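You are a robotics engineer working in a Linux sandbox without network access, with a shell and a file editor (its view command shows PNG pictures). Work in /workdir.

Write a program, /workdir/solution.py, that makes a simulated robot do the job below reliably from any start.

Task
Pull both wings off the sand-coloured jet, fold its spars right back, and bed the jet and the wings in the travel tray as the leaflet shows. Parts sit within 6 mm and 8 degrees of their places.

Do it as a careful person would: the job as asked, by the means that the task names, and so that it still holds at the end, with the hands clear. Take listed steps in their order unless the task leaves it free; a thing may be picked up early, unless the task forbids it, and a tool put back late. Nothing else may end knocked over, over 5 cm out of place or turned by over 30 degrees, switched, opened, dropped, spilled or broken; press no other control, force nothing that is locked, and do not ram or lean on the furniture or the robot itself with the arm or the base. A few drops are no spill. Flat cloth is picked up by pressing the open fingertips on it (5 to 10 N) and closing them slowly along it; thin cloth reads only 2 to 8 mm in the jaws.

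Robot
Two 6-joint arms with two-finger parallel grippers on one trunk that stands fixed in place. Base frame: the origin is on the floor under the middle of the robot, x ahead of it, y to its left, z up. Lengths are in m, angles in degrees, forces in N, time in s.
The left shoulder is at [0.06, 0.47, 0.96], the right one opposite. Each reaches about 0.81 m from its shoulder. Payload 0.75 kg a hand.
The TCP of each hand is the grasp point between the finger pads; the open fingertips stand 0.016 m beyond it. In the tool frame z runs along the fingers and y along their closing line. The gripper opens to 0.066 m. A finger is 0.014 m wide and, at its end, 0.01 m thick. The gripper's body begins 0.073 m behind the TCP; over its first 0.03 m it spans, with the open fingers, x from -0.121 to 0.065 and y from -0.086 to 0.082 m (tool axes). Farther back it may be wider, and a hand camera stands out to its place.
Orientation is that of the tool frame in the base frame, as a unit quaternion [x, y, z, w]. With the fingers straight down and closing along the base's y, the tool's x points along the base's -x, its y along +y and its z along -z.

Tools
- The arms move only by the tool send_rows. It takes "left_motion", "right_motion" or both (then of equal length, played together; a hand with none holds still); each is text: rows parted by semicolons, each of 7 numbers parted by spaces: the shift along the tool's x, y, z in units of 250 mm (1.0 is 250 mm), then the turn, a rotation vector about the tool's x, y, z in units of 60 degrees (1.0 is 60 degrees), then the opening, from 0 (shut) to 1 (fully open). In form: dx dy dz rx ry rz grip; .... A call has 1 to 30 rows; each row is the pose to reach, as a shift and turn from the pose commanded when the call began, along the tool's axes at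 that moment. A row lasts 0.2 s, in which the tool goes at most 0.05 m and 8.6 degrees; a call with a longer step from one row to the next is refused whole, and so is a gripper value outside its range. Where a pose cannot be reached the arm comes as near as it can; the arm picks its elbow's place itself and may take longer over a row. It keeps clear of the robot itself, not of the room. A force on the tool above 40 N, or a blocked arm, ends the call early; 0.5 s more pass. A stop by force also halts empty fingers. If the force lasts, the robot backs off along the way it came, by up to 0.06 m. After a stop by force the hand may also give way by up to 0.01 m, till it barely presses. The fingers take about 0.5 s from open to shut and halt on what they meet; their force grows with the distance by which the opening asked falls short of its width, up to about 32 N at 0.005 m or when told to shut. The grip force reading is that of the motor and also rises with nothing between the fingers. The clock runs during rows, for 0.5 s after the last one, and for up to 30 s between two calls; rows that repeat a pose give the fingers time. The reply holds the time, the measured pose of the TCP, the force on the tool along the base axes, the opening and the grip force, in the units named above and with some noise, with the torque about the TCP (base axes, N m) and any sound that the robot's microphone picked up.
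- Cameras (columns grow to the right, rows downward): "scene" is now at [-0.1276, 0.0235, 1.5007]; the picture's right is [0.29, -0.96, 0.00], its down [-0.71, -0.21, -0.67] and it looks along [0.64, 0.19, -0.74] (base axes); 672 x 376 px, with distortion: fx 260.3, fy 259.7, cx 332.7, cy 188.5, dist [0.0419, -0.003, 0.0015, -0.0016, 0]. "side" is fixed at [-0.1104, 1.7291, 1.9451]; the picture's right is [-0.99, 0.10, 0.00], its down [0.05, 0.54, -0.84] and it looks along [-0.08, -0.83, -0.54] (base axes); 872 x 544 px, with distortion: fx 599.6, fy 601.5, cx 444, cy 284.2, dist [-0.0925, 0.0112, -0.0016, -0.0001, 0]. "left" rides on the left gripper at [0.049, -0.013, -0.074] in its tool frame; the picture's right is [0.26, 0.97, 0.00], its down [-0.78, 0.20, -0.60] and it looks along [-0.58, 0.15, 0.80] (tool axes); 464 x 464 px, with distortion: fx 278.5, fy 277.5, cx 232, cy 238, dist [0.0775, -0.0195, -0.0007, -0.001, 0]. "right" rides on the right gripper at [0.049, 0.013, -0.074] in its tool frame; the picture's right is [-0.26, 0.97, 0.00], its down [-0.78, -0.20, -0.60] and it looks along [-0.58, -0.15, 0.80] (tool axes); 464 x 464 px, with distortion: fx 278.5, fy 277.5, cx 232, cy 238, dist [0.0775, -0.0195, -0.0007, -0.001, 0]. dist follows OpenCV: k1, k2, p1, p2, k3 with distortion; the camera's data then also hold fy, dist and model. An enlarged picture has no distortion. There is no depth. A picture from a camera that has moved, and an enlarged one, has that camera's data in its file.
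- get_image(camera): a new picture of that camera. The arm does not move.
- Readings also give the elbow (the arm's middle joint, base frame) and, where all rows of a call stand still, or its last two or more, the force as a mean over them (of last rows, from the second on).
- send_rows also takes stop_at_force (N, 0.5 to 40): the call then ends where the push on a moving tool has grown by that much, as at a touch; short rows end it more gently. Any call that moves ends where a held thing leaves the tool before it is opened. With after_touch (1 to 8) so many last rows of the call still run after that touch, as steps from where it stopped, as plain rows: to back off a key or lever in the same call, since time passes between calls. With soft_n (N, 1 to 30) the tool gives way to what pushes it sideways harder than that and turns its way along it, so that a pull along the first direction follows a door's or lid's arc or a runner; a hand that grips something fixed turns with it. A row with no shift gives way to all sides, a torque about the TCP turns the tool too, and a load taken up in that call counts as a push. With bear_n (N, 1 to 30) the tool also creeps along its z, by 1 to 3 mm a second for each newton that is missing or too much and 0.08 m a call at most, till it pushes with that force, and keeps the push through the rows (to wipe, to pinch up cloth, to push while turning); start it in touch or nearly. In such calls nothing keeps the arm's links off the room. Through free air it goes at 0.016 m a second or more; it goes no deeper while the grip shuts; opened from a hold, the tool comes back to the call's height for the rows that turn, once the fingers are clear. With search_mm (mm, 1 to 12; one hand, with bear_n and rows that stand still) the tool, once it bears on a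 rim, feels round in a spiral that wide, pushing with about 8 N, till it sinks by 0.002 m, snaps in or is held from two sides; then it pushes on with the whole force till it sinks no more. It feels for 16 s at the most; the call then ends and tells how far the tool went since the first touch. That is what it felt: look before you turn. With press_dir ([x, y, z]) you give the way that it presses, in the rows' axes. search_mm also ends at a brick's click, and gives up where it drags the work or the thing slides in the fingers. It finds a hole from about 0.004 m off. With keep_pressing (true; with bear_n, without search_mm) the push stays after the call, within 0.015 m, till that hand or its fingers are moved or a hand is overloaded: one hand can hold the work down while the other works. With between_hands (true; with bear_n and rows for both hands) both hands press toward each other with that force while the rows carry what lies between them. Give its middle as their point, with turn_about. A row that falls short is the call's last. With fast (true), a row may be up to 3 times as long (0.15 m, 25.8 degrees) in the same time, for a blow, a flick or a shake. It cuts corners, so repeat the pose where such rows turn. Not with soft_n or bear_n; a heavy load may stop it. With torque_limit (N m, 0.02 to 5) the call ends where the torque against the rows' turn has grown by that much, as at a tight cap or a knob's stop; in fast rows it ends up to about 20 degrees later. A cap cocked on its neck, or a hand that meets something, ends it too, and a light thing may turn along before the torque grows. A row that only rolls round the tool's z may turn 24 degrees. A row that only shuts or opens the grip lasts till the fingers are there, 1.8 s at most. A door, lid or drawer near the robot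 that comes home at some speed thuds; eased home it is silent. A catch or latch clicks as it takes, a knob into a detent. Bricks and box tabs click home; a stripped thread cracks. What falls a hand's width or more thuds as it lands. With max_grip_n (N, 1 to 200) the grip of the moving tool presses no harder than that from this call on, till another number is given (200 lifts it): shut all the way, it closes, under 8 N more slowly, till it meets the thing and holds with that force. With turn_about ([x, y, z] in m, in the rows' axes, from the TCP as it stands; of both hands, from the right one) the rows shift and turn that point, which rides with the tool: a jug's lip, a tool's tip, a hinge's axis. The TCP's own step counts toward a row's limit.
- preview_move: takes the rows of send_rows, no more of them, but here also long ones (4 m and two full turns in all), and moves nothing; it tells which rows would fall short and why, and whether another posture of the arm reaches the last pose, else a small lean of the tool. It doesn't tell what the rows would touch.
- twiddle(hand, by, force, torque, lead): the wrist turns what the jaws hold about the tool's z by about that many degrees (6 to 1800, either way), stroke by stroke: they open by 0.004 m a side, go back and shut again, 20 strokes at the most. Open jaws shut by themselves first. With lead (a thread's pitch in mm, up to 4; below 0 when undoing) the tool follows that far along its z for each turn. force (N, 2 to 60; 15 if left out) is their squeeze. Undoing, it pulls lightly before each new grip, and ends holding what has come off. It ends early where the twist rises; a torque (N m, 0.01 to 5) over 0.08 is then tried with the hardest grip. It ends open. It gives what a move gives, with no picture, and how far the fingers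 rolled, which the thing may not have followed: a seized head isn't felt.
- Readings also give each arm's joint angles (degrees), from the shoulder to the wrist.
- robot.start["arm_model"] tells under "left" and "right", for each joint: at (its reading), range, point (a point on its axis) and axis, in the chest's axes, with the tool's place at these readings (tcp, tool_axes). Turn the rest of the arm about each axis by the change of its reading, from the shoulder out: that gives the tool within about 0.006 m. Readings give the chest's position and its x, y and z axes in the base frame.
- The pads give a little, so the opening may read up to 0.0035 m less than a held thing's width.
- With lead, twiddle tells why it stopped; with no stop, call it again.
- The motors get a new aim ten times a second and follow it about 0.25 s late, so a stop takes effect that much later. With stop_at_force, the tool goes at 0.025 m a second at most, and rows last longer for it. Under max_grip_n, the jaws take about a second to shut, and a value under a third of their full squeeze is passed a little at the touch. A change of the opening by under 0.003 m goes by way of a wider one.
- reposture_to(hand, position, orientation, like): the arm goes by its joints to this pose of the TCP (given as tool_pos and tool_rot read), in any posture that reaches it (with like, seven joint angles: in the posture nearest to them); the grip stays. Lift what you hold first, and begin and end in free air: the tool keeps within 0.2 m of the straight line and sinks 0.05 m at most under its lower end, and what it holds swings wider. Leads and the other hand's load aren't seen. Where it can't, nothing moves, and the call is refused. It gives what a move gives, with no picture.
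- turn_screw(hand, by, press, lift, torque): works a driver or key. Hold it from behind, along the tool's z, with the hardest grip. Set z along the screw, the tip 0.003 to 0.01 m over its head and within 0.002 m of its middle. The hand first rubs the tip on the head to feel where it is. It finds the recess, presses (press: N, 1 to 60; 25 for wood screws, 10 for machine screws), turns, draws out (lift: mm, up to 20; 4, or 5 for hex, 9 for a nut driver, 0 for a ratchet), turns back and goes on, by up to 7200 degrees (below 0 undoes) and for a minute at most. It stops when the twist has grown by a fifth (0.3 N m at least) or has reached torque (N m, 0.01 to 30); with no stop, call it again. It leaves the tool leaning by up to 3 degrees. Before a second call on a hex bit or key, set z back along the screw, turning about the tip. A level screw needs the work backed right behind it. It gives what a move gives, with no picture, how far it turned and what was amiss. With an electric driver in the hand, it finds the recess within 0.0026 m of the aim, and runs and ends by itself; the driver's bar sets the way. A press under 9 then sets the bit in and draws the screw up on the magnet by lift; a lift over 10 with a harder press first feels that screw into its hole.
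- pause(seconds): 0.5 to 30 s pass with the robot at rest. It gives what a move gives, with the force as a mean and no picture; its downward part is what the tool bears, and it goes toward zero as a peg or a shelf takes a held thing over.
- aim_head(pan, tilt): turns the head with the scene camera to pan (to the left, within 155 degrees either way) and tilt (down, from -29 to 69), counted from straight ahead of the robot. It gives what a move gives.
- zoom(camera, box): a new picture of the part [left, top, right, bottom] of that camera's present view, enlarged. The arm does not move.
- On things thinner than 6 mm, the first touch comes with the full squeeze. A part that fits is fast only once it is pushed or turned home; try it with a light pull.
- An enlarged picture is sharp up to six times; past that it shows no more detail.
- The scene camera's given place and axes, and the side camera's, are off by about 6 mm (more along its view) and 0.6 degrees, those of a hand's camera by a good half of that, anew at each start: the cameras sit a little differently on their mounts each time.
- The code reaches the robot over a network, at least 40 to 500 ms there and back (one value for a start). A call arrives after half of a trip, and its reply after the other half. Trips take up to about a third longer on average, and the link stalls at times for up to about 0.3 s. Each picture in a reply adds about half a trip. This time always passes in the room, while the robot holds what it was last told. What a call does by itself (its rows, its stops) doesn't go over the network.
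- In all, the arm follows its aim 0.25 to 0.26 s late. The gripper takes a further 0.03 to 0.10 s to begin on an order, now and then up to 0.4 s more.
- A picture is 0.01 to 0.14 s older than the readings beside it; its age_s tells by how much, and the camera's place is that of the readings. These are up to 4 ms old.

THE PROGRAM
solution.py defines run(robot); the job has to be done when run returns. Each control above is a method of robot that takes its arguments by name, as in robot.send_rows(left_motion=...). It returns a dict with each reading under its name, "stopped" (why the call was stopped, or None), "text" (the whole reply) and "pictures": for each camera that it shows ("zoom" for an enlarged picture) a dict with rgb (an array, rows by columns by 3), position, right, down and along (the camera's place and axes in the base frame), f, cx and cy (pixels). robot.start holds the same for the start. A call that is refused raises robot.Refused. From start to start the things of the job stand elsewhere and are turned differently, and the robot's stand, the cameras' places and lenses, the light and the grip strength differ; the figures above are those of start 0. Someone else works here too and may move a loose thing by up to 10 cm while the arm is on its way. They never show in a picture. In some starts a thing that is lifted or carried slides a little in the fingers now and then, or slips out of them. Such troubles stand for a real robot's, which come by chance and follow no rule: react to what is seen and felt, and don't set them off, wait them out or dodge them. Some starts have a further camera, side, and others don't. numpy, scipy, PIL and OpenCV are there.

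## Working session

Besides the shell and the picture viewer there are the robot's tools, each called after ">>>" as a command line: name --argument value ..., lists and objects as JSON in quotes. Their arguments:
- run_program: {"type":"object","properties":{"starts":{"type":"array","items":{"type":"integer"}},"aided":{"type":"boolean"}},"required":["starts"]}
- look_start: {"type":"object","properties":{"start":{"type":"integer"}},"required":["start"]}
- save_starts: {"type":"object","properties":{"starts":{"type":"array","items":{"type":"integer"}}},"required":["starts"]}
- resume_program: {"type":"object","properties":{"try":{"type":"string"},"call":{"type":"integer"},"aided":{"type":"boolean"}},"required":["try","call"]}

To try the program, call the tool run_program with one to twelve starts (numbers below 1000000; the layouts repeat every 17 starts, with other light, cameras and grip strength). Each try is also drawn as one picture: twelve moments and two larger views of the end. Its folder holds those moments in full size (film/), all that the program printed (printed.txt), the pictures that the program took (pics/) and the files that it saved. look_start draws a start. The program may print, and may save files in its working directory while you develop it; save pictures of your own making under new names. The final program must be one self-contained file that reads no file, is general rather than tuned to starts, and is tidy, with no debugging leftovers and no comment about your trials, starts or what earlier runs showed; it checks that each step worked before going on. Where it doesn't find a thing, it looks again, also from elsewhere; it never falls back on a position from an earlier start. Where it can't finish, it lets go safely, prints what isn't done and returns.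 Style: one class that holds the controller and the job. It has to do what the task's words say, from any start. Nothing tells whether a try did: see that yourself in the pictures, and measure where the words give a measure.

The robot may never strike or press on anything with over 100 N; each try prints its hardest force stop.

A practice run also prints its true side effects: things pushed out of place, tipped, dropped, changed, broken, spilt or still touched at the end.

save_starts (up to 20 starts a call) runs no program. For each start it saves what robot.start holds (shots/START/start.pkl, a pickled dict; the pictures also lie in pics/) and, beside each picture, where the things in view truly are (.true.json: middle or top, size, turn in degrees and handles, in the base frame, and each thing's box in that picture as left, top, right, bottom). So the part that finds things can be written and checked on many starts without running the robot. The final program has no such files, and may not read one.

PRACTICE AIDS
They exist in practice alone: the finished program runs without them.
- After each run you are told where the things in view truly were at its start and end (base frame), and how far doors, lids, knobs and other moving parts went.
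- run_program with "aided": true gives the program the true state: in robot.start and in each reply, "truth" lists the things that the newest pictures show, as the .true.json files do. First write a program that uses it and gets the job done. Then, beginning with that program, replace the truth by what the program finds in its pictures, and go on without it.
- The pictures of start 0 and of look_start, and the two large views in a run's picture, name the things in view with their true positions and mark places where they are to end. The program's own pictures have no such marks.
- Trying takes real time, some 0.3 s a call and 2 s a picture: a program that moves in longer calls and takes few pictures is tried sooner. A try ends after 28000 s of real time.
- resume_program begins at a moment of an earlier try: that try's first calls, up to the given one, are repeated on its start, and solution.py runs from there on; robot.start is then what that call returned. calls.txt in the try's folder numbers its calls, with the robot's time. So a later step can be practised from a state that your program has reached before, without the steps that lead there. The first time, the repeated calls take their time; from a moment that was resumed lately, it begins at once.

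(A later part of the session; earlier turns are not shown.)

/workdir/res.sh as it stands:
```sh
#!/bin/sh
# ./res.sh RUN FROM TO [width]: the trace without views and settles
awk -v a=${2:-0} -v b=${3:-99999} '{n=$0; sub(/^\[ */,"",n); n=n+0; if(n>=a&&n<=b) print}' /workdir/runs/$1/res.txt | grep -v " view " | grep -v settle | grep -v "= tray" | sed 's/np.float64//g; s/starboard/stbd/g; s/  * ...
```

```bash
cd /workdir; cp -r src /tmp/src_045; cp -r src dev/src_045; ./res.sh 045_start34 36 400 150 | grep -v -E 'jaws|RELEASE|LIFT|= spars|= port' | head -120
```

```text
[37 94s] SURVEY .
[48 129s] = jet [46.1 230.1 -0.4] h-11.6 t0.0 | err [0.2 0.1 -0.4] dh0.4 tt0
[48 129s] = stbd wing [130.9 170.1 45.1] h-0.0 t3.0 | err [0.9 0.1 1.1] dh-0.0 tt3 level0 sc0.67 w3.17
[48 129s] WORK_LOOSE stbd wing
[48 129s] !! NoWay the hands cannot both get at the jet
[48 129s] PRY stbd wing
[48 129s] !! NoWay the hands cannot both get at the jet
[48 129s] BRING_JET_BETWEEN stbd wing
[48 129s] plan jet left (0, -1, 0, 1) -> [-40. 260. 0.] h-30 t0 0.1s
[48 129s] PICK left jet (0, -1, 0, 1)
[50 146s] follow 0.93 n82 step[0.1 -0.2 0.3 -0.1 -0.1 -0. ] jet [46.2 229.8 -0. ] h-11.6 t0.1 | err [0.2 -0.1 -0. ] dh0.4 tt0
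[53 149s] follow 0.91 n65 step[0.2 -0.5 0.2 -0.2 -0.1 -0.2] jet [46.5 229.4 0.2] h-11.8 t0.3 | err [0.3 -0.4 0.2] dh0.2 tt0
[61 163s] SET_JET_DOWN left .
[63 165s] follow 0.83 n27 step[-4.9 0.7 14.2 0.6 0.9 0.4] jet [41.5 230. 14.4] h-11.4 t0.8 | err [0.2 -1.2 -2.6] dh-0.4 tt2
[65 167s] follow 0.86 n27 step[0.2 -0.1 4.7 -0.1 -0.2 -0. ] jet [41.8 229.9 19.1] h-11.4 t0.5 | err [0.2 -1.3 -2.9] dh-0.4 tt2
[67 170s] follow 0.84 n23 step[-84. 28.1 1.2 -1.2 -0.5 -18.4] jet [-42.2 257.9 20.3] h-29.8 t1.0 | err [-0. 0.8 -3.7] dh0.2 tt2
[74 183s] SURVEY .
[94 250s] = jet [-43.6 261.3 -0.2] h-29.8 t0.1 | err [-0.7 0.3 -0.2] dh0.2 tt0
[94 250s] = stbd wing [18.5 179.3 46. ] h-18.4 t3.3 | err [0.5 0.3 1. ] dh0.6 tt3 level0 sc0.66 w2.94
[94 250s] WORK_LOOSE stbd wing
[94 250s] plan stbd wing left (1, 5, 33, 1) -> [106.7 128.1 46. ] h-18 t3 0.9s
[94 250s] HOLD_JET right (0, 1, 45, -1) stbd wing
[97 269s] PICK right jet (0, 1, 45, -1)
[99 275s] follow 0.70 n116 step[-0.9 -0.1 0.5 -0. 0.2 -0. ] jet [-44.5 261.2 0.3] h-29.9 t0.1 | err [-1.4 0.2 0.3] dh0.1 tt0
[101 277s] follow 0.71 n73 step[0.1 -1.1 0.5 -0.2 0.1 -0. ] jet [-44.5 260.1 0.8] h-29.9 t0.3 | err [-1.3 -0.7 0.8] dh0.1 tt0
[107 285s] follow 0.85 n39 step[0.7 1.1 2.3 1.4 -0.8 -0.1] jet [-43.8 261.3 3.1] h-30.0 t1.4 | err [0.7 -0.8 1.1] dh-1.0 tt2
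[107 285s] PICK left stbd wing (1, 5, 33, 1)
[109 290s] follow 0.75 n90 step[-0.3 1.7 -1.1 -0.6 0. -0.7] stbd wing [17.3 179.8 47. ] h-19.3 t3.9 | err [-0.7 1.8 1. ] dh-0.3 tt5
[111 292s] follow 0.84 n88 step[-0.4 0.7 -0.2 -0.5 0.3 0.1] stbd wing [16.9 180.5 46.9] h-19.2 t3.4 | err [-1.1 1.5 0.9] dh-0.2 tt5
[116 299s] follow 0.75 n66 step[0.2 0.5 0.6 -0.3 -0.2 0.6] stbd wing [17.1 180.9 47.5] h-18.6 t3.2 | err [-0.9 1.9 1.5] dh-0.6 tt4
[120 309s] follow 0.91 n38 step[71.8 -40.7 2.9 1.3 2.4 -8.6] jet [28. 220.5 6. ] h-38.6 t3.0 | err [-1.6 -0.7 2.9] dh0.4 tt3
[121 309s] follow 0.79 n66 step[73.9 -53.8 -7.2 -0.4 4.7 -5.1] stbd wing [91. 127.2 40.3] h-23.8 t4.4 | err [12. -4.8 -3.7] dh0.2 tt5
[124 320s] follow 0.81 n44 step[-99.1 57.8 -2.5 -2. -2.9 9.1] jet [-71.1 278.3 3.5] h-29.4 t1.3 | err [-0.1 0.9 3.4] dh-0.4 tt0
[127 320s] follow FAILED stbd wing [99.6 137. 41.7] h-22.4 t3.7 | err [108.6 -64. -3.3] dh-10.4 tt3
[127 320s] follow FAILED stbd wing [99.6 137. 41.7] h-22.4 t3.7 | err [108.6 -64. -3.3] dh-10.4 tt3
[127 320s] !! Trouble the stbd wing is not where it should be
[127 320s] RECOVER
[134 333s] SURVEY .
[153 399s] = jet [-72.7 277.6 -0.3] h-29.1 t0.1 | err [-0.7 0.5 -0.3] dh-0.1 tt0
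[153 399s] = stbd wing [-9.4 200.3 46.7] h-13.1 t5.0 | err [-0.4 0.3 0.7] dh-0.1 tt5 level0 sc0.63 w2.69
[153 399s] PRY stbd wing
[153 399s] HOLD_JET right (0, -1, 45, 1) stbd wing
[156 416s] PICK right jet (0, -1, 45, 1)
[159 429s] follow 0.96 n75 step[0.6 -0.1 0.2 0.2 0.1 -0.2] jet [-72.1 277.4 -0.1] h-29.3 t0.3 | err [-0.1 0.2 -0.1] dh-0.3 tt0
[162 433s] follow 0.98 n54 step[0.3 0.3 -0.2 0.3 -0.1 0.2] jet [-71.8 277.7 -0.2] h-29.2 t0.5 | err [0.1 0.3 -0.2] dh-0.2 tt0
[168 441s] follow 0.83 n46 step[0.6 1.9 1.6 2.3 -1.4 1. ] jet [-71.2 279.6 1.4] h-28.2 t3.2 | err [0.5 1.1 -3.7] dh-0.2 tt5
[170 448s] follow 0.59 n65 step[-1.7 0.8 2.3 2.2 -0.2 1.7] stbd wing [-9.4 201.8 48.5] h-10.6 t10.3 | err [-0.4 0.8 0.5] dh0.4 tt10
[185 500s] SURVEY .
[208 584s] = jet [-60.2 285.8 0.4] h-35.9 t0.1 | err [-13.2 -22.2 0.4] dh23.1 tt0
[208 584s] = stbd wing [-72. 463.8 -7.4] h177.7 t180.0 | err [-63. 254.8 -13.4] dh-140.3 tt19 level1 sc0.45 w0.56
[208 584s] FOLD -1
[212 598s] follow FAILED jet [-60.2 285.8 0.4] h-35.9 t0.1 | err [-13.2 -22.2 0.4] dh23.1 tt0
[212 598s] follow FAILED jet [-60.2 285.8 0.4] h-35.9 t0.1 | err [-13.2 -22.2 0.4] dh23.1 tt0
[212 598s] !! Trouble the jet is not where it should be
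[212 598s] RECOVER
[215 605s] SURVEY .
[227 639s] = jet [-46.4 309.5 -1.9] h-59.0 t0.4 | err [0.3 1.4 -1.9] dh0.0 tt0
[227 639s] = stbd wing [-196. -4.4 -0.8] h-92.1 t154.9 | err [-187. -213.4 -6.8] dh-50.1 tt19 level0 sc0.52 w1.70
[227 639s] FOLD -1
[230 652s] follow 0.92 n162 step[-1.3 -1.5 0.9 -0.3 0.4 -0.1] jet [-47.7 308. -1.1] h-59.0 t0.2 | err [-0.6 0.1 -1.1] dh-0.0 tt0
[236 670s] SURVEY .
[248 705s] = jet [-48.4 308.2 -1.1] h-55.9 t0.3 | err [-0.7 1.3 -1.1] dh0.1 tt0
[248 705s] = stbd wing [-195.5 -9.5 3.2] h-92.0 t149.3 | err [-187.5 -218.5 -2.8] dh-49.0 tt19 level0 sc0.51 w1.34
[248 705s] FOLD 1
[252 729s] follow 0.89 n169 step[-1. -0.1 1. 0.1 0.2 0. ] jet [-49.4 308.1 -0.1] h-55.8 t0.1 | err [-1.5 1.1 -0.1] dh0.2 tt0
[258 746s] SURVEY .
[270 781s] = jet [-50.3 307.7 -0.3] h-57.9 t0.2 | err [-1.4 0.7 -0.3] dh0.1 tt0
[270 781s] = stbd wing [-8.1 209.9 6.3] h-45.3 t15.9 | err [-0.1 0.9 1.3] dh-2.3 tt18 level0 sc0.75 w4.09
[270 781s] STOW jet
[270 781s] plan jet left (0, 1, 20, 1) -> [-40. 160. 0.] h-75 t0 0.4s
[270 781s] PICK left jet (0, 1, 20, 1)
[272 790s] follow 0.89 n66 step[0.1 -0.6 -0.2 -0.1 0. -0.2] jet [-50.2 307.1 -0.5] h-58.1 t0.2 | err [-1.3 0.2 -0.5] dh-0.1 tt0
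[274 792s] follow 0.85 n28 step[-0.4 0. 0.1 0. 0.2 0. ] jet [-50.6 307.1 -0.4] h-58.1 t0.1 | err [-1.6 0.2 -0.4] dh-0.1 tt0
[278 799s] SET_JET_DOWN left .
[280 802s] follow 0.74 n17 step[-2.7 1.2 14.9 0.6 0.3 0.3] jet [-53.3 308.3 14.5] h-57.8 t0.6 | err [-2. -0.1 -3.5] dh0.2 tt3
[282 803s] follow 0.77 n18 step[-2.4 2.6 1.4 0.1 0.2 -0.4] jet [-55.7 310.9 15.9] h-58.2 t0.8 | err [-2.2 0.4 -4.1] dh-0.2 tt3
[284 807s] follow 0.82 n23 step[12.5 -151.6 2.9 -0.7 -0.1 -17.1] jet [-43.2 159.3 18.8] h-75.2 t0.3 | err [-2. 0.3 -4.2] dh-0.2 tt2
[291 820s] SURVEY .
[319 921s] = jet [-41.1 164.8 -0.1] h-74.2 t0.0 | err [-1.1 0.8 -0.1] dh-0.2 tt0
[319 921s] = stbd wing [-5.3 212.4 3. ] h-55.5 t0.2 | err [-0.3 1.4 0. ] dh-0.5 tt0 level1 sc0.79 w6.12
[319 921s] STOW jet
[319 921s] plan jet right (0, 1, 35, -1) -> [-20. -214.8 7. ] h-0 t0 0.2s
[322 944s] PICK right jet (0, 1, 35, -1)
[324 950s] follow 0.86 n148 step[0.6 0. -0.6 -0.1 -0. -0. ] jet [-40.5 164.8 -0.6] h-74.2 t0.1 | err [-0.6 0.9 -0.6] dh-0.2 tt0
[326 952s] follow 0.82 n76 step[0.3 -0.6 0. -0. 0.1 -0.2] jet [-40.2 164.3 -0.6] h-74.4 t0.1 | err [-0.1 0.3 -0.6] dh-0.4 tt0
[333 964s] SET_JET_DOWN right .
[335 966s] follow 0.91 n32 step[-3.9 -3. 6.6 -0.8 0. -0.2] jet [-44.1 161.2 6. ] h-74.6 t0.9 | err [-0. -1. -2.] dh-0.6 tt1
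[338 968s] follow 0.90 n198 step[0.4 -1.8 29.8 -0.2 -0.2 0.7] jet [-43.7 159.5 35.8] h-73.9 t1.1 | err [-1.8 0.4 -0.2] dh0.1 tt1
[341 974s] follow 0.92 n286 step[22.7 -106.5 4.4 1.1 1.1 25.9] jet [-21. 53. 40.2] h-47.9 t0.8 | err [-1.3 -0.9 0.2] dh0.1 tt1
[344 979s] follow 0.88 n275 step[2.4 -136.5 2.5 -0.4 -0.4 26.3] jet [-18.6 -83.5 42.7] h-21.7 t0.8 | err [-1.4 -1.9 0.7] dh0.3 tt1
[347 984s] follow 0.83 n268 step[-4.7 -136.3 -3.8 -1.6 1.1 22.3] jet [-23.3 -219.8 38.9] h0.6 t2.6 | err [-2.7 -1.6 2.8] dh0.6 tt3
[348 984s] HOVER right . 14 1.5
[353 989s] follow 0.85 n275 step[5.8 3.6 -19.6 2.1 -0.5 -1. ] jet [-17.5 -216.2 19.3] h-0.4 t0.5 | err [-1.3 -1.9 2.3] dh-0.4 tt1
[356 991s] follow 0.84 n275 step[-0.8 0.4 1.6 0.4 -0.3 0.4] jet [-18.3 -215.8 20.8] h-0.0 t0.1 | err [-1.4 -1.7 1.8] dh-0.0 tt0
[359 993s] follow 0.84 n276 step[-0.2 -0.1 -0.2 -0. 0. 0. ] jet [-18.5 -215.9 20.6] h-0.0 t0.1 | err [-1.5 -1.8 1.6] dh-0.0 tt0
[364 998s] follow 0.84 n274 step[0. -0.2 -0.7 -0.1 0.2 -0.3] jet [-18.5 -216.2 19.9] h-0.3 t0.2 | err [-1.3 -2. 1.9] dh-0.3 tt0
[367 1000s] follow 0.85 n276 step[0.4 0.6 0.4 0.1 -0.1 -0. ] jet [-18.1 -215.6 20.3] h-0.3 t0.1 | err [-2. -1.6 1.3] dh-0.3 tt0
[373 1011s] SURVEY .
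[383 1039s] = jet [-18.3 -214.7 6.8] h0.3 t0.2 | err [-0.4 -1.9 0.8] dh0.3 tt0
[383 1039s] = stbd wing [-5.2 212.1 2.8] h-55.5 t0.2 | err [-0.2 1.1 -0.2] dh-0.5 tt0 level1 sc0.77 w5.54
[383 1039s] STOW port wing
[383 1039s] plan port wing left (-1, -8, 0, -1) -> [-120. 80. 2.5] h-105 t0 0.9s
[383 1039s] PICK left port wing (-1, -8, 0, -1)
[385 1048s] follow 0.78 n114 step[-0.2 0.1 -0. 0. 0.1 0. ] port wing [-98.8 161. 2.7] h-8.3 t0.0 | err [-0.8 -0. -0.3] dh-0.3 tt0
[388 1052s] follow 0.90 n128 step[-0. -0. -0.1 -0. -0.1 -0. ] port wing [-98.9 161. 2.6] h-8.3 t0.1 | err [-0.9 -0. -0.4] dh-0.3 tt0
[393 1060s] follow 0.84 n112 step[-1.2 2.5 29.1 0.6 0.2 0.5] port wing [-100.1 163.5 31.8] h-7.8 t0.6 | err [-1.1 0.5 -0.2] dh0.2 tt1
[393 1060s] SET_WING_DOWN left .
[396 1073s] follow 0.79 n105 step[-21.9 -83.9 4.7 -0.7 0.7 -97.4] port wing [-121.9 79.6 36.5] h-105.2 t0.3 | err [-1.9 0.6 -0.5] dh-0.2 tt0
```

```bash
cd /workdir; ./res.sh 045_start32 36 330 150 | grep -v -E 'jaws|RELEASE|LIFT|= spars' | head -120
```

```text
[54 151s] = jet [45. 268.8 -0.5] h-20.7 t0.2 | err [-0.1 0.8 -0.5] dh0.3 tt0
[54 151s] = stbd wing [150. 170.4 47.3] h7.4 t11.8 | err [0. 0.4 1.3] dh-0.6 tt12 level0 sc0.78 w5.06
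[54 151s] = port wing [-96.9 143.5 50.7] h16.6 t2.6 | err [0.1 0.5 0.7] dh-0.4 tt3 level0 sc0.84 w2.82
[54 151s] TAKE_OFF port wing
[54 151s] plan port wing right (-1, 5, -30, -1) -> [-126.9 143.5 52.2] h17 t3 0.4s
[57 167s] PICK right port wing (-1, 5, -30, -1)
[60 180s] follow 0.81 n108 step[-0.4 -0.1 -0.3 0.7 0.2 0.1] port wing [-97.4 143.4 50.4] h16.7 t2.6 | err [-0.4 0.4 0.4] dh-0.3 tt3
[62 182s] follow 0.77 n101 step[0.1 0.1 -0.3 -0.3 -0.1 0.1] port wing [-97.3 143.5 50.1] h16.7 t2.5 | err [-0.3 0.5 0.1] dh-0.3 tt3
[69 192s] follow 0.70 n84 step[-0.2 0.6 0.1 0.3 -0.8 -0.5] port wing [-97.5 144.1 50.2] h16.2 t1.6 | err [-0.5 0.1 0.2] dh0.2 tt3
[72 195s] jet came along 0.74 jet [22.9 263.9 -0.9] h-22.6 t0.2 | err [-0.2 0.7 -0.9] dh0.4 tt0
[73 198s] !! Trouble the port wing sits tight
[73 198s] RECOVER
[77 205s] SURVEY .
[98 291s] = jet [43.6 266.6 0.1] h-21.0 t0.4 | err [0.4 0.4 0.1] dh-1.0 tt0
[98 291s] = port wing [-101.2 144.1 49.4] h18.4 t1.3 | err [-0.2 1.1 0.4] dh0.4 tt2 level0 sc0.69 w2.82
[98 291s] = stbd wing [138.1 163.7 52.1] h5.6 t26.1 | err [-9.9 -3.3 6.1] dh-1.4 tt12 level0 sc0.48 w2.11
[98 291s] WORK_LOOSE stbd wing
[98 291s] !! NoWay the hands cannot both get at the jet
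[98 291s] WORK_LOOSE port wing
[98 291s] plan port wing left (-1, 36, -30, 1) -> [-125.6 153. 50.7] h18 t1 2.6s
[98 291s] HOLD_JET right (0, 1, 45, 1) port wing
[101 315s] PICK right jet (0, 1, 45, 1)
[104 323s] follow 0.97 n127 step[-1.5 -0.2 0.3 -0.1 0.1 0.8] jet [42.1 266.5 0.4] h-20.2 t0.3 | err [-1.1 0.4 0.4] dh-0.2 tt0
[106 325s] follow 0.97 n111 step[-0. -0.1 -0. 0. 0.1 0. ] jet [42.1 266.4 0.4] h-20.2 t0.1 | err [-1. 0.3 0.4] dh-0.2 tt0
[112 334s] follow 0.84 n90 step[0.2 1.2 4.7 4.9 -1.4 -0.2] jet [42.2 267.6 5.1] h-20.4 t5.3 | err [-1.1 0.2 -2.1] dh0.6 tt7
[112 334s] PICK left port wing (-1, 36, -30, 1)
[114 340s] follow 0.76 n89 step[-2.6 6.5 -6.5 4.9 -0.3 -1.6] port wing [-104.7 146.5 34.3] h17.1 t8.6 | err [-1.7 -0.5 1.3] dh-0.9 tt7
[117 344s] follow 0.73 n82 step[1.5 2.1 -4.9 -0.2 -1.4 -0. ] port wing [-103.2 148.6 29.4] h17.1 t8.8 | err [-0.2 -0.4 3.4] dh0.1 tt9
[121 349s] follow 0.68 n61 step[-1.9 2.4 -2.3 -6.7 -5. 5.5] port wing [-105.1 151. 27.1] h23.6 t8.0 | err [0.9 1. 2.1] dh0.6 tt10
[125 356s] follow 0.90 n98 step[1.2 1.9 2.3 1.6 -1.3 -0.1] jet [43.4 269.5 7.4] h-20.5 t7.2 | err [-1.1 -0.3 0. ] dh0.5 tt7
[126 356s] follow 0.74 n70 step[-24.2 9.7 -0.8 -2.1 -1.4 0. ] port wing [-129.3 160.7 26.2] h24.0 t9.1 | err [0.7 0.7 0.2] dh1.0 tt10
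[129 365s] follow 0.89 n97 step[18.6 -5.8 -0.1 -0.1 0.1 0.3] jet [62. 263.6 7.3] h-20.2 t7.1 | err [-0.4 -0.1 1. ] dh-0.2 tt7
[130 365s] follow 0.75 n76 step[-0.2 -1.4 1.3 -1.1 -0.5 -0.3] port wing [-129.5 159.3 27.5] h23.8 t9.7 | err [0.5 0.3 0.5] dh0.8 tt10
[135 373s] follow 0.73 n63 step[-1.4 1.5 25. 0.4 0.4 -0.1] port wing [-130.9 160.8 52.5] h23.6 t9.3 | err [0.1 -0.2 1.5] dh0.6 tt10
[135 373s] LAY_ASIDE port wing
[135 373s] plan port wing left (-1, 36, -30, 1) -> [-60. 380. 2.5] h0 t0 0.4s
[138 382s] SET_WING_DOWN left .
[140 387s] follow 0.80 n93 step[72.8 217.2 -15.6 1.8 10. -28.2] port wing [-58.1 378. 36.9] h-4.8 t1.7 | err [-1.1 1. 0.9] dh0.2 tt2
[148 397s] follow 0.85 n118 step[1.2 1.8 -15. 1.4 -0.1 -2. ] port wing [-58.5 381.3 3. ] h-1.9 t1.4 | err [-1.5 2.3 -0. ] dh0.1 tt0
[148 397s] SURVEY .
[159 431s] = jet [62.7 263.5 0.2] h-20.1 t0.4 | err [0. 0.2 0.2] dh-0.1 tt0
[159 431s] = port wing [-56. 379.9 2.6] h-2.2 t0.2 | err [1. 0.9 -0.4] dh-0.2 tt0 level1 sc0.93 w2.84
[159 431s] = stbd wing [167.7 163.4 46.2] h5.2 t12.1 | err [0.7 1.4 0.2] dh0.2 tt12 level0 sc0.71 w4.36
[159 431s] WORK_LOOSE stbd wing
[159 431s] !! NoWay the hands cannot both get at the jet
[159 431s] PRY stbd wing
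[159 431s] !! NoWay the hands cannot both get at the jet
[159 431s] BRING_JET_BETWEEN stbd wing
[159 431s] plan jet right (0, -1, 35, -1) -> [-60. 260. 0.] h-45 t0 0.1s
[162 453s] PICK right jet (0, -1, 35, -1)
[164 458s] follow 0.91 n144 step[-0.9 0.5 -0.1 -0.2 -0.4 -0.1] jet [61.8 264. 0.1] h-20.1 t0.2 | err [-1.3 0.9 0.1] dh-0.1 tt0
[166 460s] follow 0.94 n74 step[0.2 0.1 -0.1 -0.1 -0. -0. ] jet [62. 264.1 0.1] h-20.1 t0.2 | err [-1.1 1.1 0.1] dh-0.1 tt0
[170 467s] SET_JET_DOWN right .
[172 469s] follow 0.94 n38 step[-3.6 -2.9 5.4 -0.3 -0.5 0.9] jet [58.4 261.2 5.5] h-19.3 t0.7 | err [-1.2 0.4 -0.5] dh-0.3 tt1
[174 471s] follow 0.95 n38 step[-0.6 -2.3 2.5 -0.5 1.4 -1. ] jet [57.8 258.9 7.9] h-20.2 t1.1 | err [-1.6 0.5 -1.1] dh-0.2 tt1
[176 476s] follow 0.92 n37 step[-122.1 -1.1 2.7 -0.1 -0.3 -24.6] jet [-64.3 257.8 10.6] h-44.9 t0.8 | err [0.3 0.2 0.6] dh0.1 tt1
[183 489s] SURVEY .
[194 522s] = jet [-64.3 260. 1.6] h-44.5 t0.5 | err [-2.2 -0.4 1.6] dh0.5 tt0
[194 522s] = stbd wing [-10.1 125.5 47.2] h-19.6 t11.2 | err [-1.1 0.5 1.2] dh-0.6 tt12 level0 sc0.69 w4.04
[194 522s] = port wing [-56. 379.9 2.6] h-2.2 t0.2 | err [1. 0.9 -0.4] dh-0.2 tt0 level1 sc0.80 w2.78
[194 522s] WORK_LOOSE stbd wing
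[194 522s] plan stbd wing left (1, 5, 33, 1) -> [46.4 91.4 47.2] h-20 t11 0.6s
[194 522s] HOLD_JET right (0, -1, 35, -1) stbd wing
[197 542s] PICK right jet (0, -1, 35, -1)
[199 548s] follow 0.90 n147 step[0.6 0.9 -1.6 -0.1 -0.3 0. ] jet [-63.7 260.9 -0. ] h-44.5 t0.4 | err [-1.9 0.6 -0. ] dh0.5 tt0
[201 550s] follow 0.77 n78 step[0.8 -0.3 -0.3 -0.2 -0.1 -0.2] jet [-62.9 260.6 -0.4] h-44.6 t0.3 | err [-1.1 0.4 -0.4] dh0.4 tt0
[205 555s] follow 0.93 n37 step[-0.6 1. 1.1 0.6 -0.8 0.4] jet [-63.4 261.5 0.7] h-44.2 t1.4 | err [-1.4 -0.1 -0.3] dh-0.2 tt2
[205 555s] PICK left stbd wing (1, 5, 33, 1)
[207 560s] follow 0.82 n116 step[0.3 0.4 0.6 -0.6 0.2 0.5] stbd wing [-9.3 127.4 47.6] h-18.8 t10.8 | err [-0.3 0.4 0.6] dh0.2 tt11
[209 562s] follow 0.82 n114 step[-0.5 0.3 0.2 -0.4 0.3 -0.1] stbd wing [-9.8 127.7 47.7] h-18.9 t11.3 | err [-0.8 0.7 0.7] dh0.1 tt11
[214 569s] follow 0.77 n95 step[0.8 2.3 0.1 3.2 -2.7 2.3] stbd wing [-9. 130. 47.9] h-16.5 t7.2 | err [-1. 1. 0.9] dh-0.5 tt6
[218 578s] follow 0.94 n37 step[-10.9 11.6 1.4 1. -0.5 0.8] jet [-74.3 273.2 2.1] h-43.4 t2.4 | err [-0.7 -0.4 -0.9] dh-0.4 tt2
[219 578s] follow 0.62 n58 step[48.4 -46.1 -5.7 -3.6 14.6 -0.1] stbd wing [39.4 83.9 42.2] h-17.6 t20.3 | err [40.4 -31.1 -3.8] dh2.4 tt6
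[220 579s] HALT right ['stopped in row 1 (left hand): the held thing left the tool; the commanded pose is now the measured one'] [-0.2 1.1 0.3]
[227 587s] follow FAILED stbd wing [43.5 81.5 83.7] h-17.5 t19.8 | err [64.5 -25.5 80.7] dh-134.5 tt180
[227 587s] follow FAILED stbd wing [43.5 81.5 83.7] h-17.5 t19.8 | err [64.5 -25.5 80.7] dh-134.5 tt180
[227 587s] !! Trouble the stbd wing is not where it should be
[227 587s] RECOVER
[233 599s] SURVEY .
[245 640s] = jet [-69.1 266.6 1.6] h-46.1 t0.3 | err [-2.1 -0.6 1.6] dh-0.1 tt0
[245 640s] = port wing [-56.1 379.9 2.6] h-2.2 t0.2 | err [0.9 0.9 -0.4] dh-0.2 tt0 level1 sc0.93 w2.83
[245 640s] = stbd wing [-21.5 108.5 2.9] h-63.1 t179.9 | err [-0.5 1.5 -0.1] dh179.9 tt180 level1 sc0.92 w5.26
[245 640s] FOLD -1
[247 650s] follow 0.91 n170 step[-0.7 2.4 -0.8 0.2 -0. 0.2] jet [-69.7 269. 0.8] h-45.9 t0.4 | err [-2.8 1.7 0.8] dh0.1 tt0
[252 666s] SURVEY .
[256 672s] = jet [-67.3 265.7 -0.8] h-43.8 t0.3 | err [-0.4 -0.5 -0.8] dh0.2 tt0
[256 672s] = port wing [-56.1 379.9 2.6] h-2.2 t0.2 | err [0.9 0.9 -0.4] dh-0.2 tt0 level1 sc0.93 w2.82
[256 672s] = stbd wing [-19.6 106.8 2.5] h-63.0 t179.9 | err [1.4 -0.2 -0.5] dh-180.0 tt180 level1 sc0.99 w1.80
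[256 672s] FOLD 1
[259 686s] follow 0.97 n125 step[-2.5 1.5 0.2 -0.2 0.4 -0. ] jet [-69.8 267.2 -0.6] h-43.8 t0.2 | err [-2.6 1.1 -0.6] dh0.2 tt0
[267 704s] SURVEY .
[280 752s] = jet [-69.5 265.7 0.8] h-44.8 t0.1 | err [-1.4 -1.3 0.8] dh0.2 tt0
[280 752s] = port wing [-56. 379.9 2.6] h-2.2 t0.2 | err [1. 0.9 -0.4] dh-0.2 tt0 level1 sc0.93 w2.81
[280 752s] = stbd wing [80.4 112.9 2.7] h-56.7 t179.9 | err [0.4 1.9 -0.3] dh-179.7 tt180 level1 sc0.92 w5.52
[280 752s] STOW jet
[280 752s] plan jet right (0, 1, 35, -1) -> [-19.3 -216.4 7. ] h-0 t0 0.3s
[283 771s] PICK right jet (0, 1, 35, -1)
[285 776s] follow 0.85 n140 step[-0.4 2. -0.5 0.3 -0.4 0.2] jet [-69.9 267.7 0.3] h-44.6 t0.4 | err [-2.2 0.4 0.3] dh0.4 tt0
[287 778s] follow 0.89 n67 step[1.1 0.1 -0. 0.1 -0. -0.2] jet [-68.9 267.8 0.3] h-44.8 t0.5 | err [-1.2 0.5 0.3] dh0.2 tt0
[291 786s] SET_JET_DOWN right .
[293 788s] follow 0.92 n44 step[-3.4 -1.3 9.5 -0. -0.4 0.6] jet [-72.3 266.5 9.8] h-44.2 t0.8 | err [-2. 0.2 -1.2] dh-0.2 tt1
[296 790s] follow 0.90 n282 step[3.1 -4. 29.6 -0.5 0.8 -0.8] jet [-69.2 262.5 39.3] h-44.9 t0.2 | err [-0.2 -0.3 -0.7] dh0.1 tt1
[299 795s] follow 0.93 n271 step[16.9 -151.4 2.8 -0.7 0.4 14.9] jet [-52.2 111.1 42.1] h-30.0 t1.0 | err [-0. -2.1 0.1] dh-0.0 tt1
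[302 800s] follow 0.93 n305 step[16.3 -161.6 3.2 0.1 -0.4 15. ] jet [-36. -50.5 45.3] h-15.1 t0.9 | err [-0.3 -1.8 0.3] dh-0.1 tt1
[305 806s] follow 0.89 n304 step[14.9 -170.1 -1.2 0.2 0.6 14.9] jet [-21. -220.6 44.1] h-0.2 t0.5 | err [-1. -2.2 1.1] dh-0.2 tt1
[306 806s] HOVER right . 14 1.5
[316 819s] follow 0.89 n306 step[1. 2.5 -22.6 0.3 0.1 0.1] jet [-20. -218.1 21.5] h-0.1 t0.3 | err [-0.9 -1.9 1.5] dh-0.1 tt0
[319 821s] follow 0.90 n310 step[1. 1.6 0.3 0.1 0.1 -0.4] jet [-19. -216.4 21.8] h-0.5 t0.3 | err [-0.8 -2.4 1.8] dh0.5 tt0
[325 832s] SURVEY .
[329 839s] = jet [-18.9 -218.2 6.7] h-0.2 t0.1 | err [-0. -2.3 0.7] dh-0.2 tt0
[329 839s] = port wing [-56.1 379.9 2.6] h-2.2 t0.2 | err [0.9 0.9 -0.4] dh-0.2 tt0 level1 sc0.93 w2.84
[329 839s] = stbd wing [82.1 111.4 2.5] h-56.6 t179.9 | err [2.1 0.4 -0.5] dh-179.6 tt180 level1 sc0.99 w2.18
[329 839s] STOW port wing
[329 839s] plan port wing left (-1, 5, 0, -1) -> [-120. 140. 2.5] h-105 t0 1.7s
[329 839s] PICK left port wing (-1, 5, 0, -1)
```

```bash
cd /workdir; cat dev/t46.py; ./res.sh 045_start34 165 200 200 | head -12; grep -E '^\[(17[0-9]|18[0-5]) ' runs/045_start34/res.txt | cut -c1-170; python3 - <<'E'
import pickle
L=pickle.load(open('runs/045_start34/log.pkl','rb'))
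print([(i,e['tag'],e['n']) for i,e in enumerate(L) if 160<=e['n']<=250])
E
```

```text
from lib import *
run,n0,n1=sys.argv[1],int(sys.argv[2]),int(sys.argv[3])
L=load_log(run); idx=[i for i,e in enumerate(L) if n0<=e['n']<=n1]; print(idx,[L[i]['tag'] for i in idx])
p=mkpacker(L[idx[0]]); views=[mkview(L[i]) for i in idx]
for w in p.wings.values(): print('last',w.name,w.pose[:3,3],heading(w.pose),true_of(L[idx[0]],w.name))
orig=p.weigh_wing
def ww(side,pose,level,views,ev):
    w=orig(side,pose,level,views,ev)
    if w.worth>0.3 or np.linalg.norm(pose[:3,3]-true_of(L[idx[0]],w.name)[0])<15: print('   ',w.name,level,pose[:3,3],'->',w.pose[:3,3],f'h{heading(w.pose):.0f} t{lean(w.pose):.0f} sc{w.score:.2f} w{w.worth:.2f} mis{p.misfit(w):.1f}')
    return w
p.weigh_wing=ww
for vs in (views[:2],views):
    print('views',len(vs)); p.find_things(vs)
    for w in p.wings.values(): print(w.name,w.pose[:3,3],heading(w.pose),w.score,w.worth)
ims=[overlay(v,[(t.edges,t.pose,c) for t,c in zip((p.jet,*p.wings.values()),((0,255,0),(255,0,0),(0,0,255)))]) for v in views]
grid([ims[0]]+ims[2:],3,'/workdir/v/a.png')
[167 441s] jaws 0.0 -> 1.9 gf 33.1 tool [-169.9 162.3 58.2] F[0.5 1.4 0.5]
[168 441s] follow 0.83 n46 step[0.6 1.9 1.6 2.3 -1.4 1. ] jet [-71.2 279.6 1.4] h-28.2 t3.2 | err [0.5 1.1 -3.7] dh-0.2 tt5
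[170 448s] follow 0.59 n65 step[-1.7 0.8 2.3 2.2 -0.2 1.7] stbd wing [-9.4 201.8 48.5] h-10.6 t10.3 | err [-0.4 0.8 0.5] dh0.4 tt10
[171 452s] jaws 0.0 -> 0.0 gf 6.6 tool [6.4 139.8 110.1] F[-0.2 -1.5 -0.1]
[182 494s] RELEASE right 60
[183 496s] jaws 22.1 -> 22.0 gf 0.1 tool [-168.4 162. 61.5] F[1.4 1.6 0. ]
[185 500s] SURVEY .
[170   448s]   view 47 left ok 0.81 n334 [-1.2 -1.4 -0.5 -0.4  0.3 -0. ]
[170   448s]   follow 0.59 n65 step[-1.7  0.8  2.3  2.2 -0.2  1.7] starboard wing [ -9.4 201.8  48.5] h-10.6 t10.3 | err [-0.4  0.8  0.5] dh0.4 tt10
[171   452s]   jaws 0.0 -> 0.0 gf 6.6 tool [  6.4 139.8 110.1] F[-0.2 -1.5 -0.1]
[173   456s]   settle [ 24.5 138.4  61.7] x2 miss [ 0.1 -0.3  0.3  0.1 -0.1 -0.2] F[ 3.4 -3.7 -0.3]
[176   461s]   settle [ 24.5 138.4  43.7] x3 miss [-0.8  0.6 -1.1  0.1  0.1  0.2] F[ 4.8 -2.6 -0.9]
[182   494s]   RELEASE right 60
[183   496s]     jaws 22.1 -> 22.0 gf 0.1 tool [-168.4  162.    61.5] F[1.4 1.6 0. ]
[185   500s] SURVEY .
[(45, 'right', 162), (46, 'right', 168), (47, 'left', 170), (48, 'scene', 192), (49, 'scene', 193), (50, 'left', 196), (51, 'left', 200), (52, 'left', 204), (53, 'left', 208), (54, 'left', 210), (55, 'left', 211), (56, 'scene', 212), (57, 'scene', 219), (58, 'scene', 220), (59, 'left', 223), (60, 'left', 227), (61, 'left', 230), (62, 'scene', 240), (63, 'scene', 241), (64, 'left', 244), (65, 'left', 248)]
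```

```bash
cd /workdir; ls; wc -l src/*; cat build.sh; ls runs | tail -20
```

```text
build.sh
dev
mini.sh
pics
res.sh
resume.sh
runs
shots
solution.py
src
start0
v
   255 src/00_head.py
   173 src/10_models.py
   241 src/20_vision.py
    85 src/30_grips.py
   190 src/40_robot.py
   168 src/50_look.py
   222 src/60_find.py
   243 src/70_plan.py
   312 src/80_skills.py
   108 src/90_job.py
  1997 total
#!/bin/sh
cd /workdir
if [ -n "$1" ]; then cat src/*.py dev/expbase.py dev/$1 > solution.py; else cat src/*.py > solution.py; fi
python3 -c "compile(open('solution.py').read(),'s','exec')"
040_start17
041_start17
042_start17
043_start12
043_start15
043_start17
043_start7
044_start17
045_start18
045_start19
045_start23
045_start24
045_start25
045_start27
045_start28
045_start30
045_start32
045_start34
045_start39
045_start43
```

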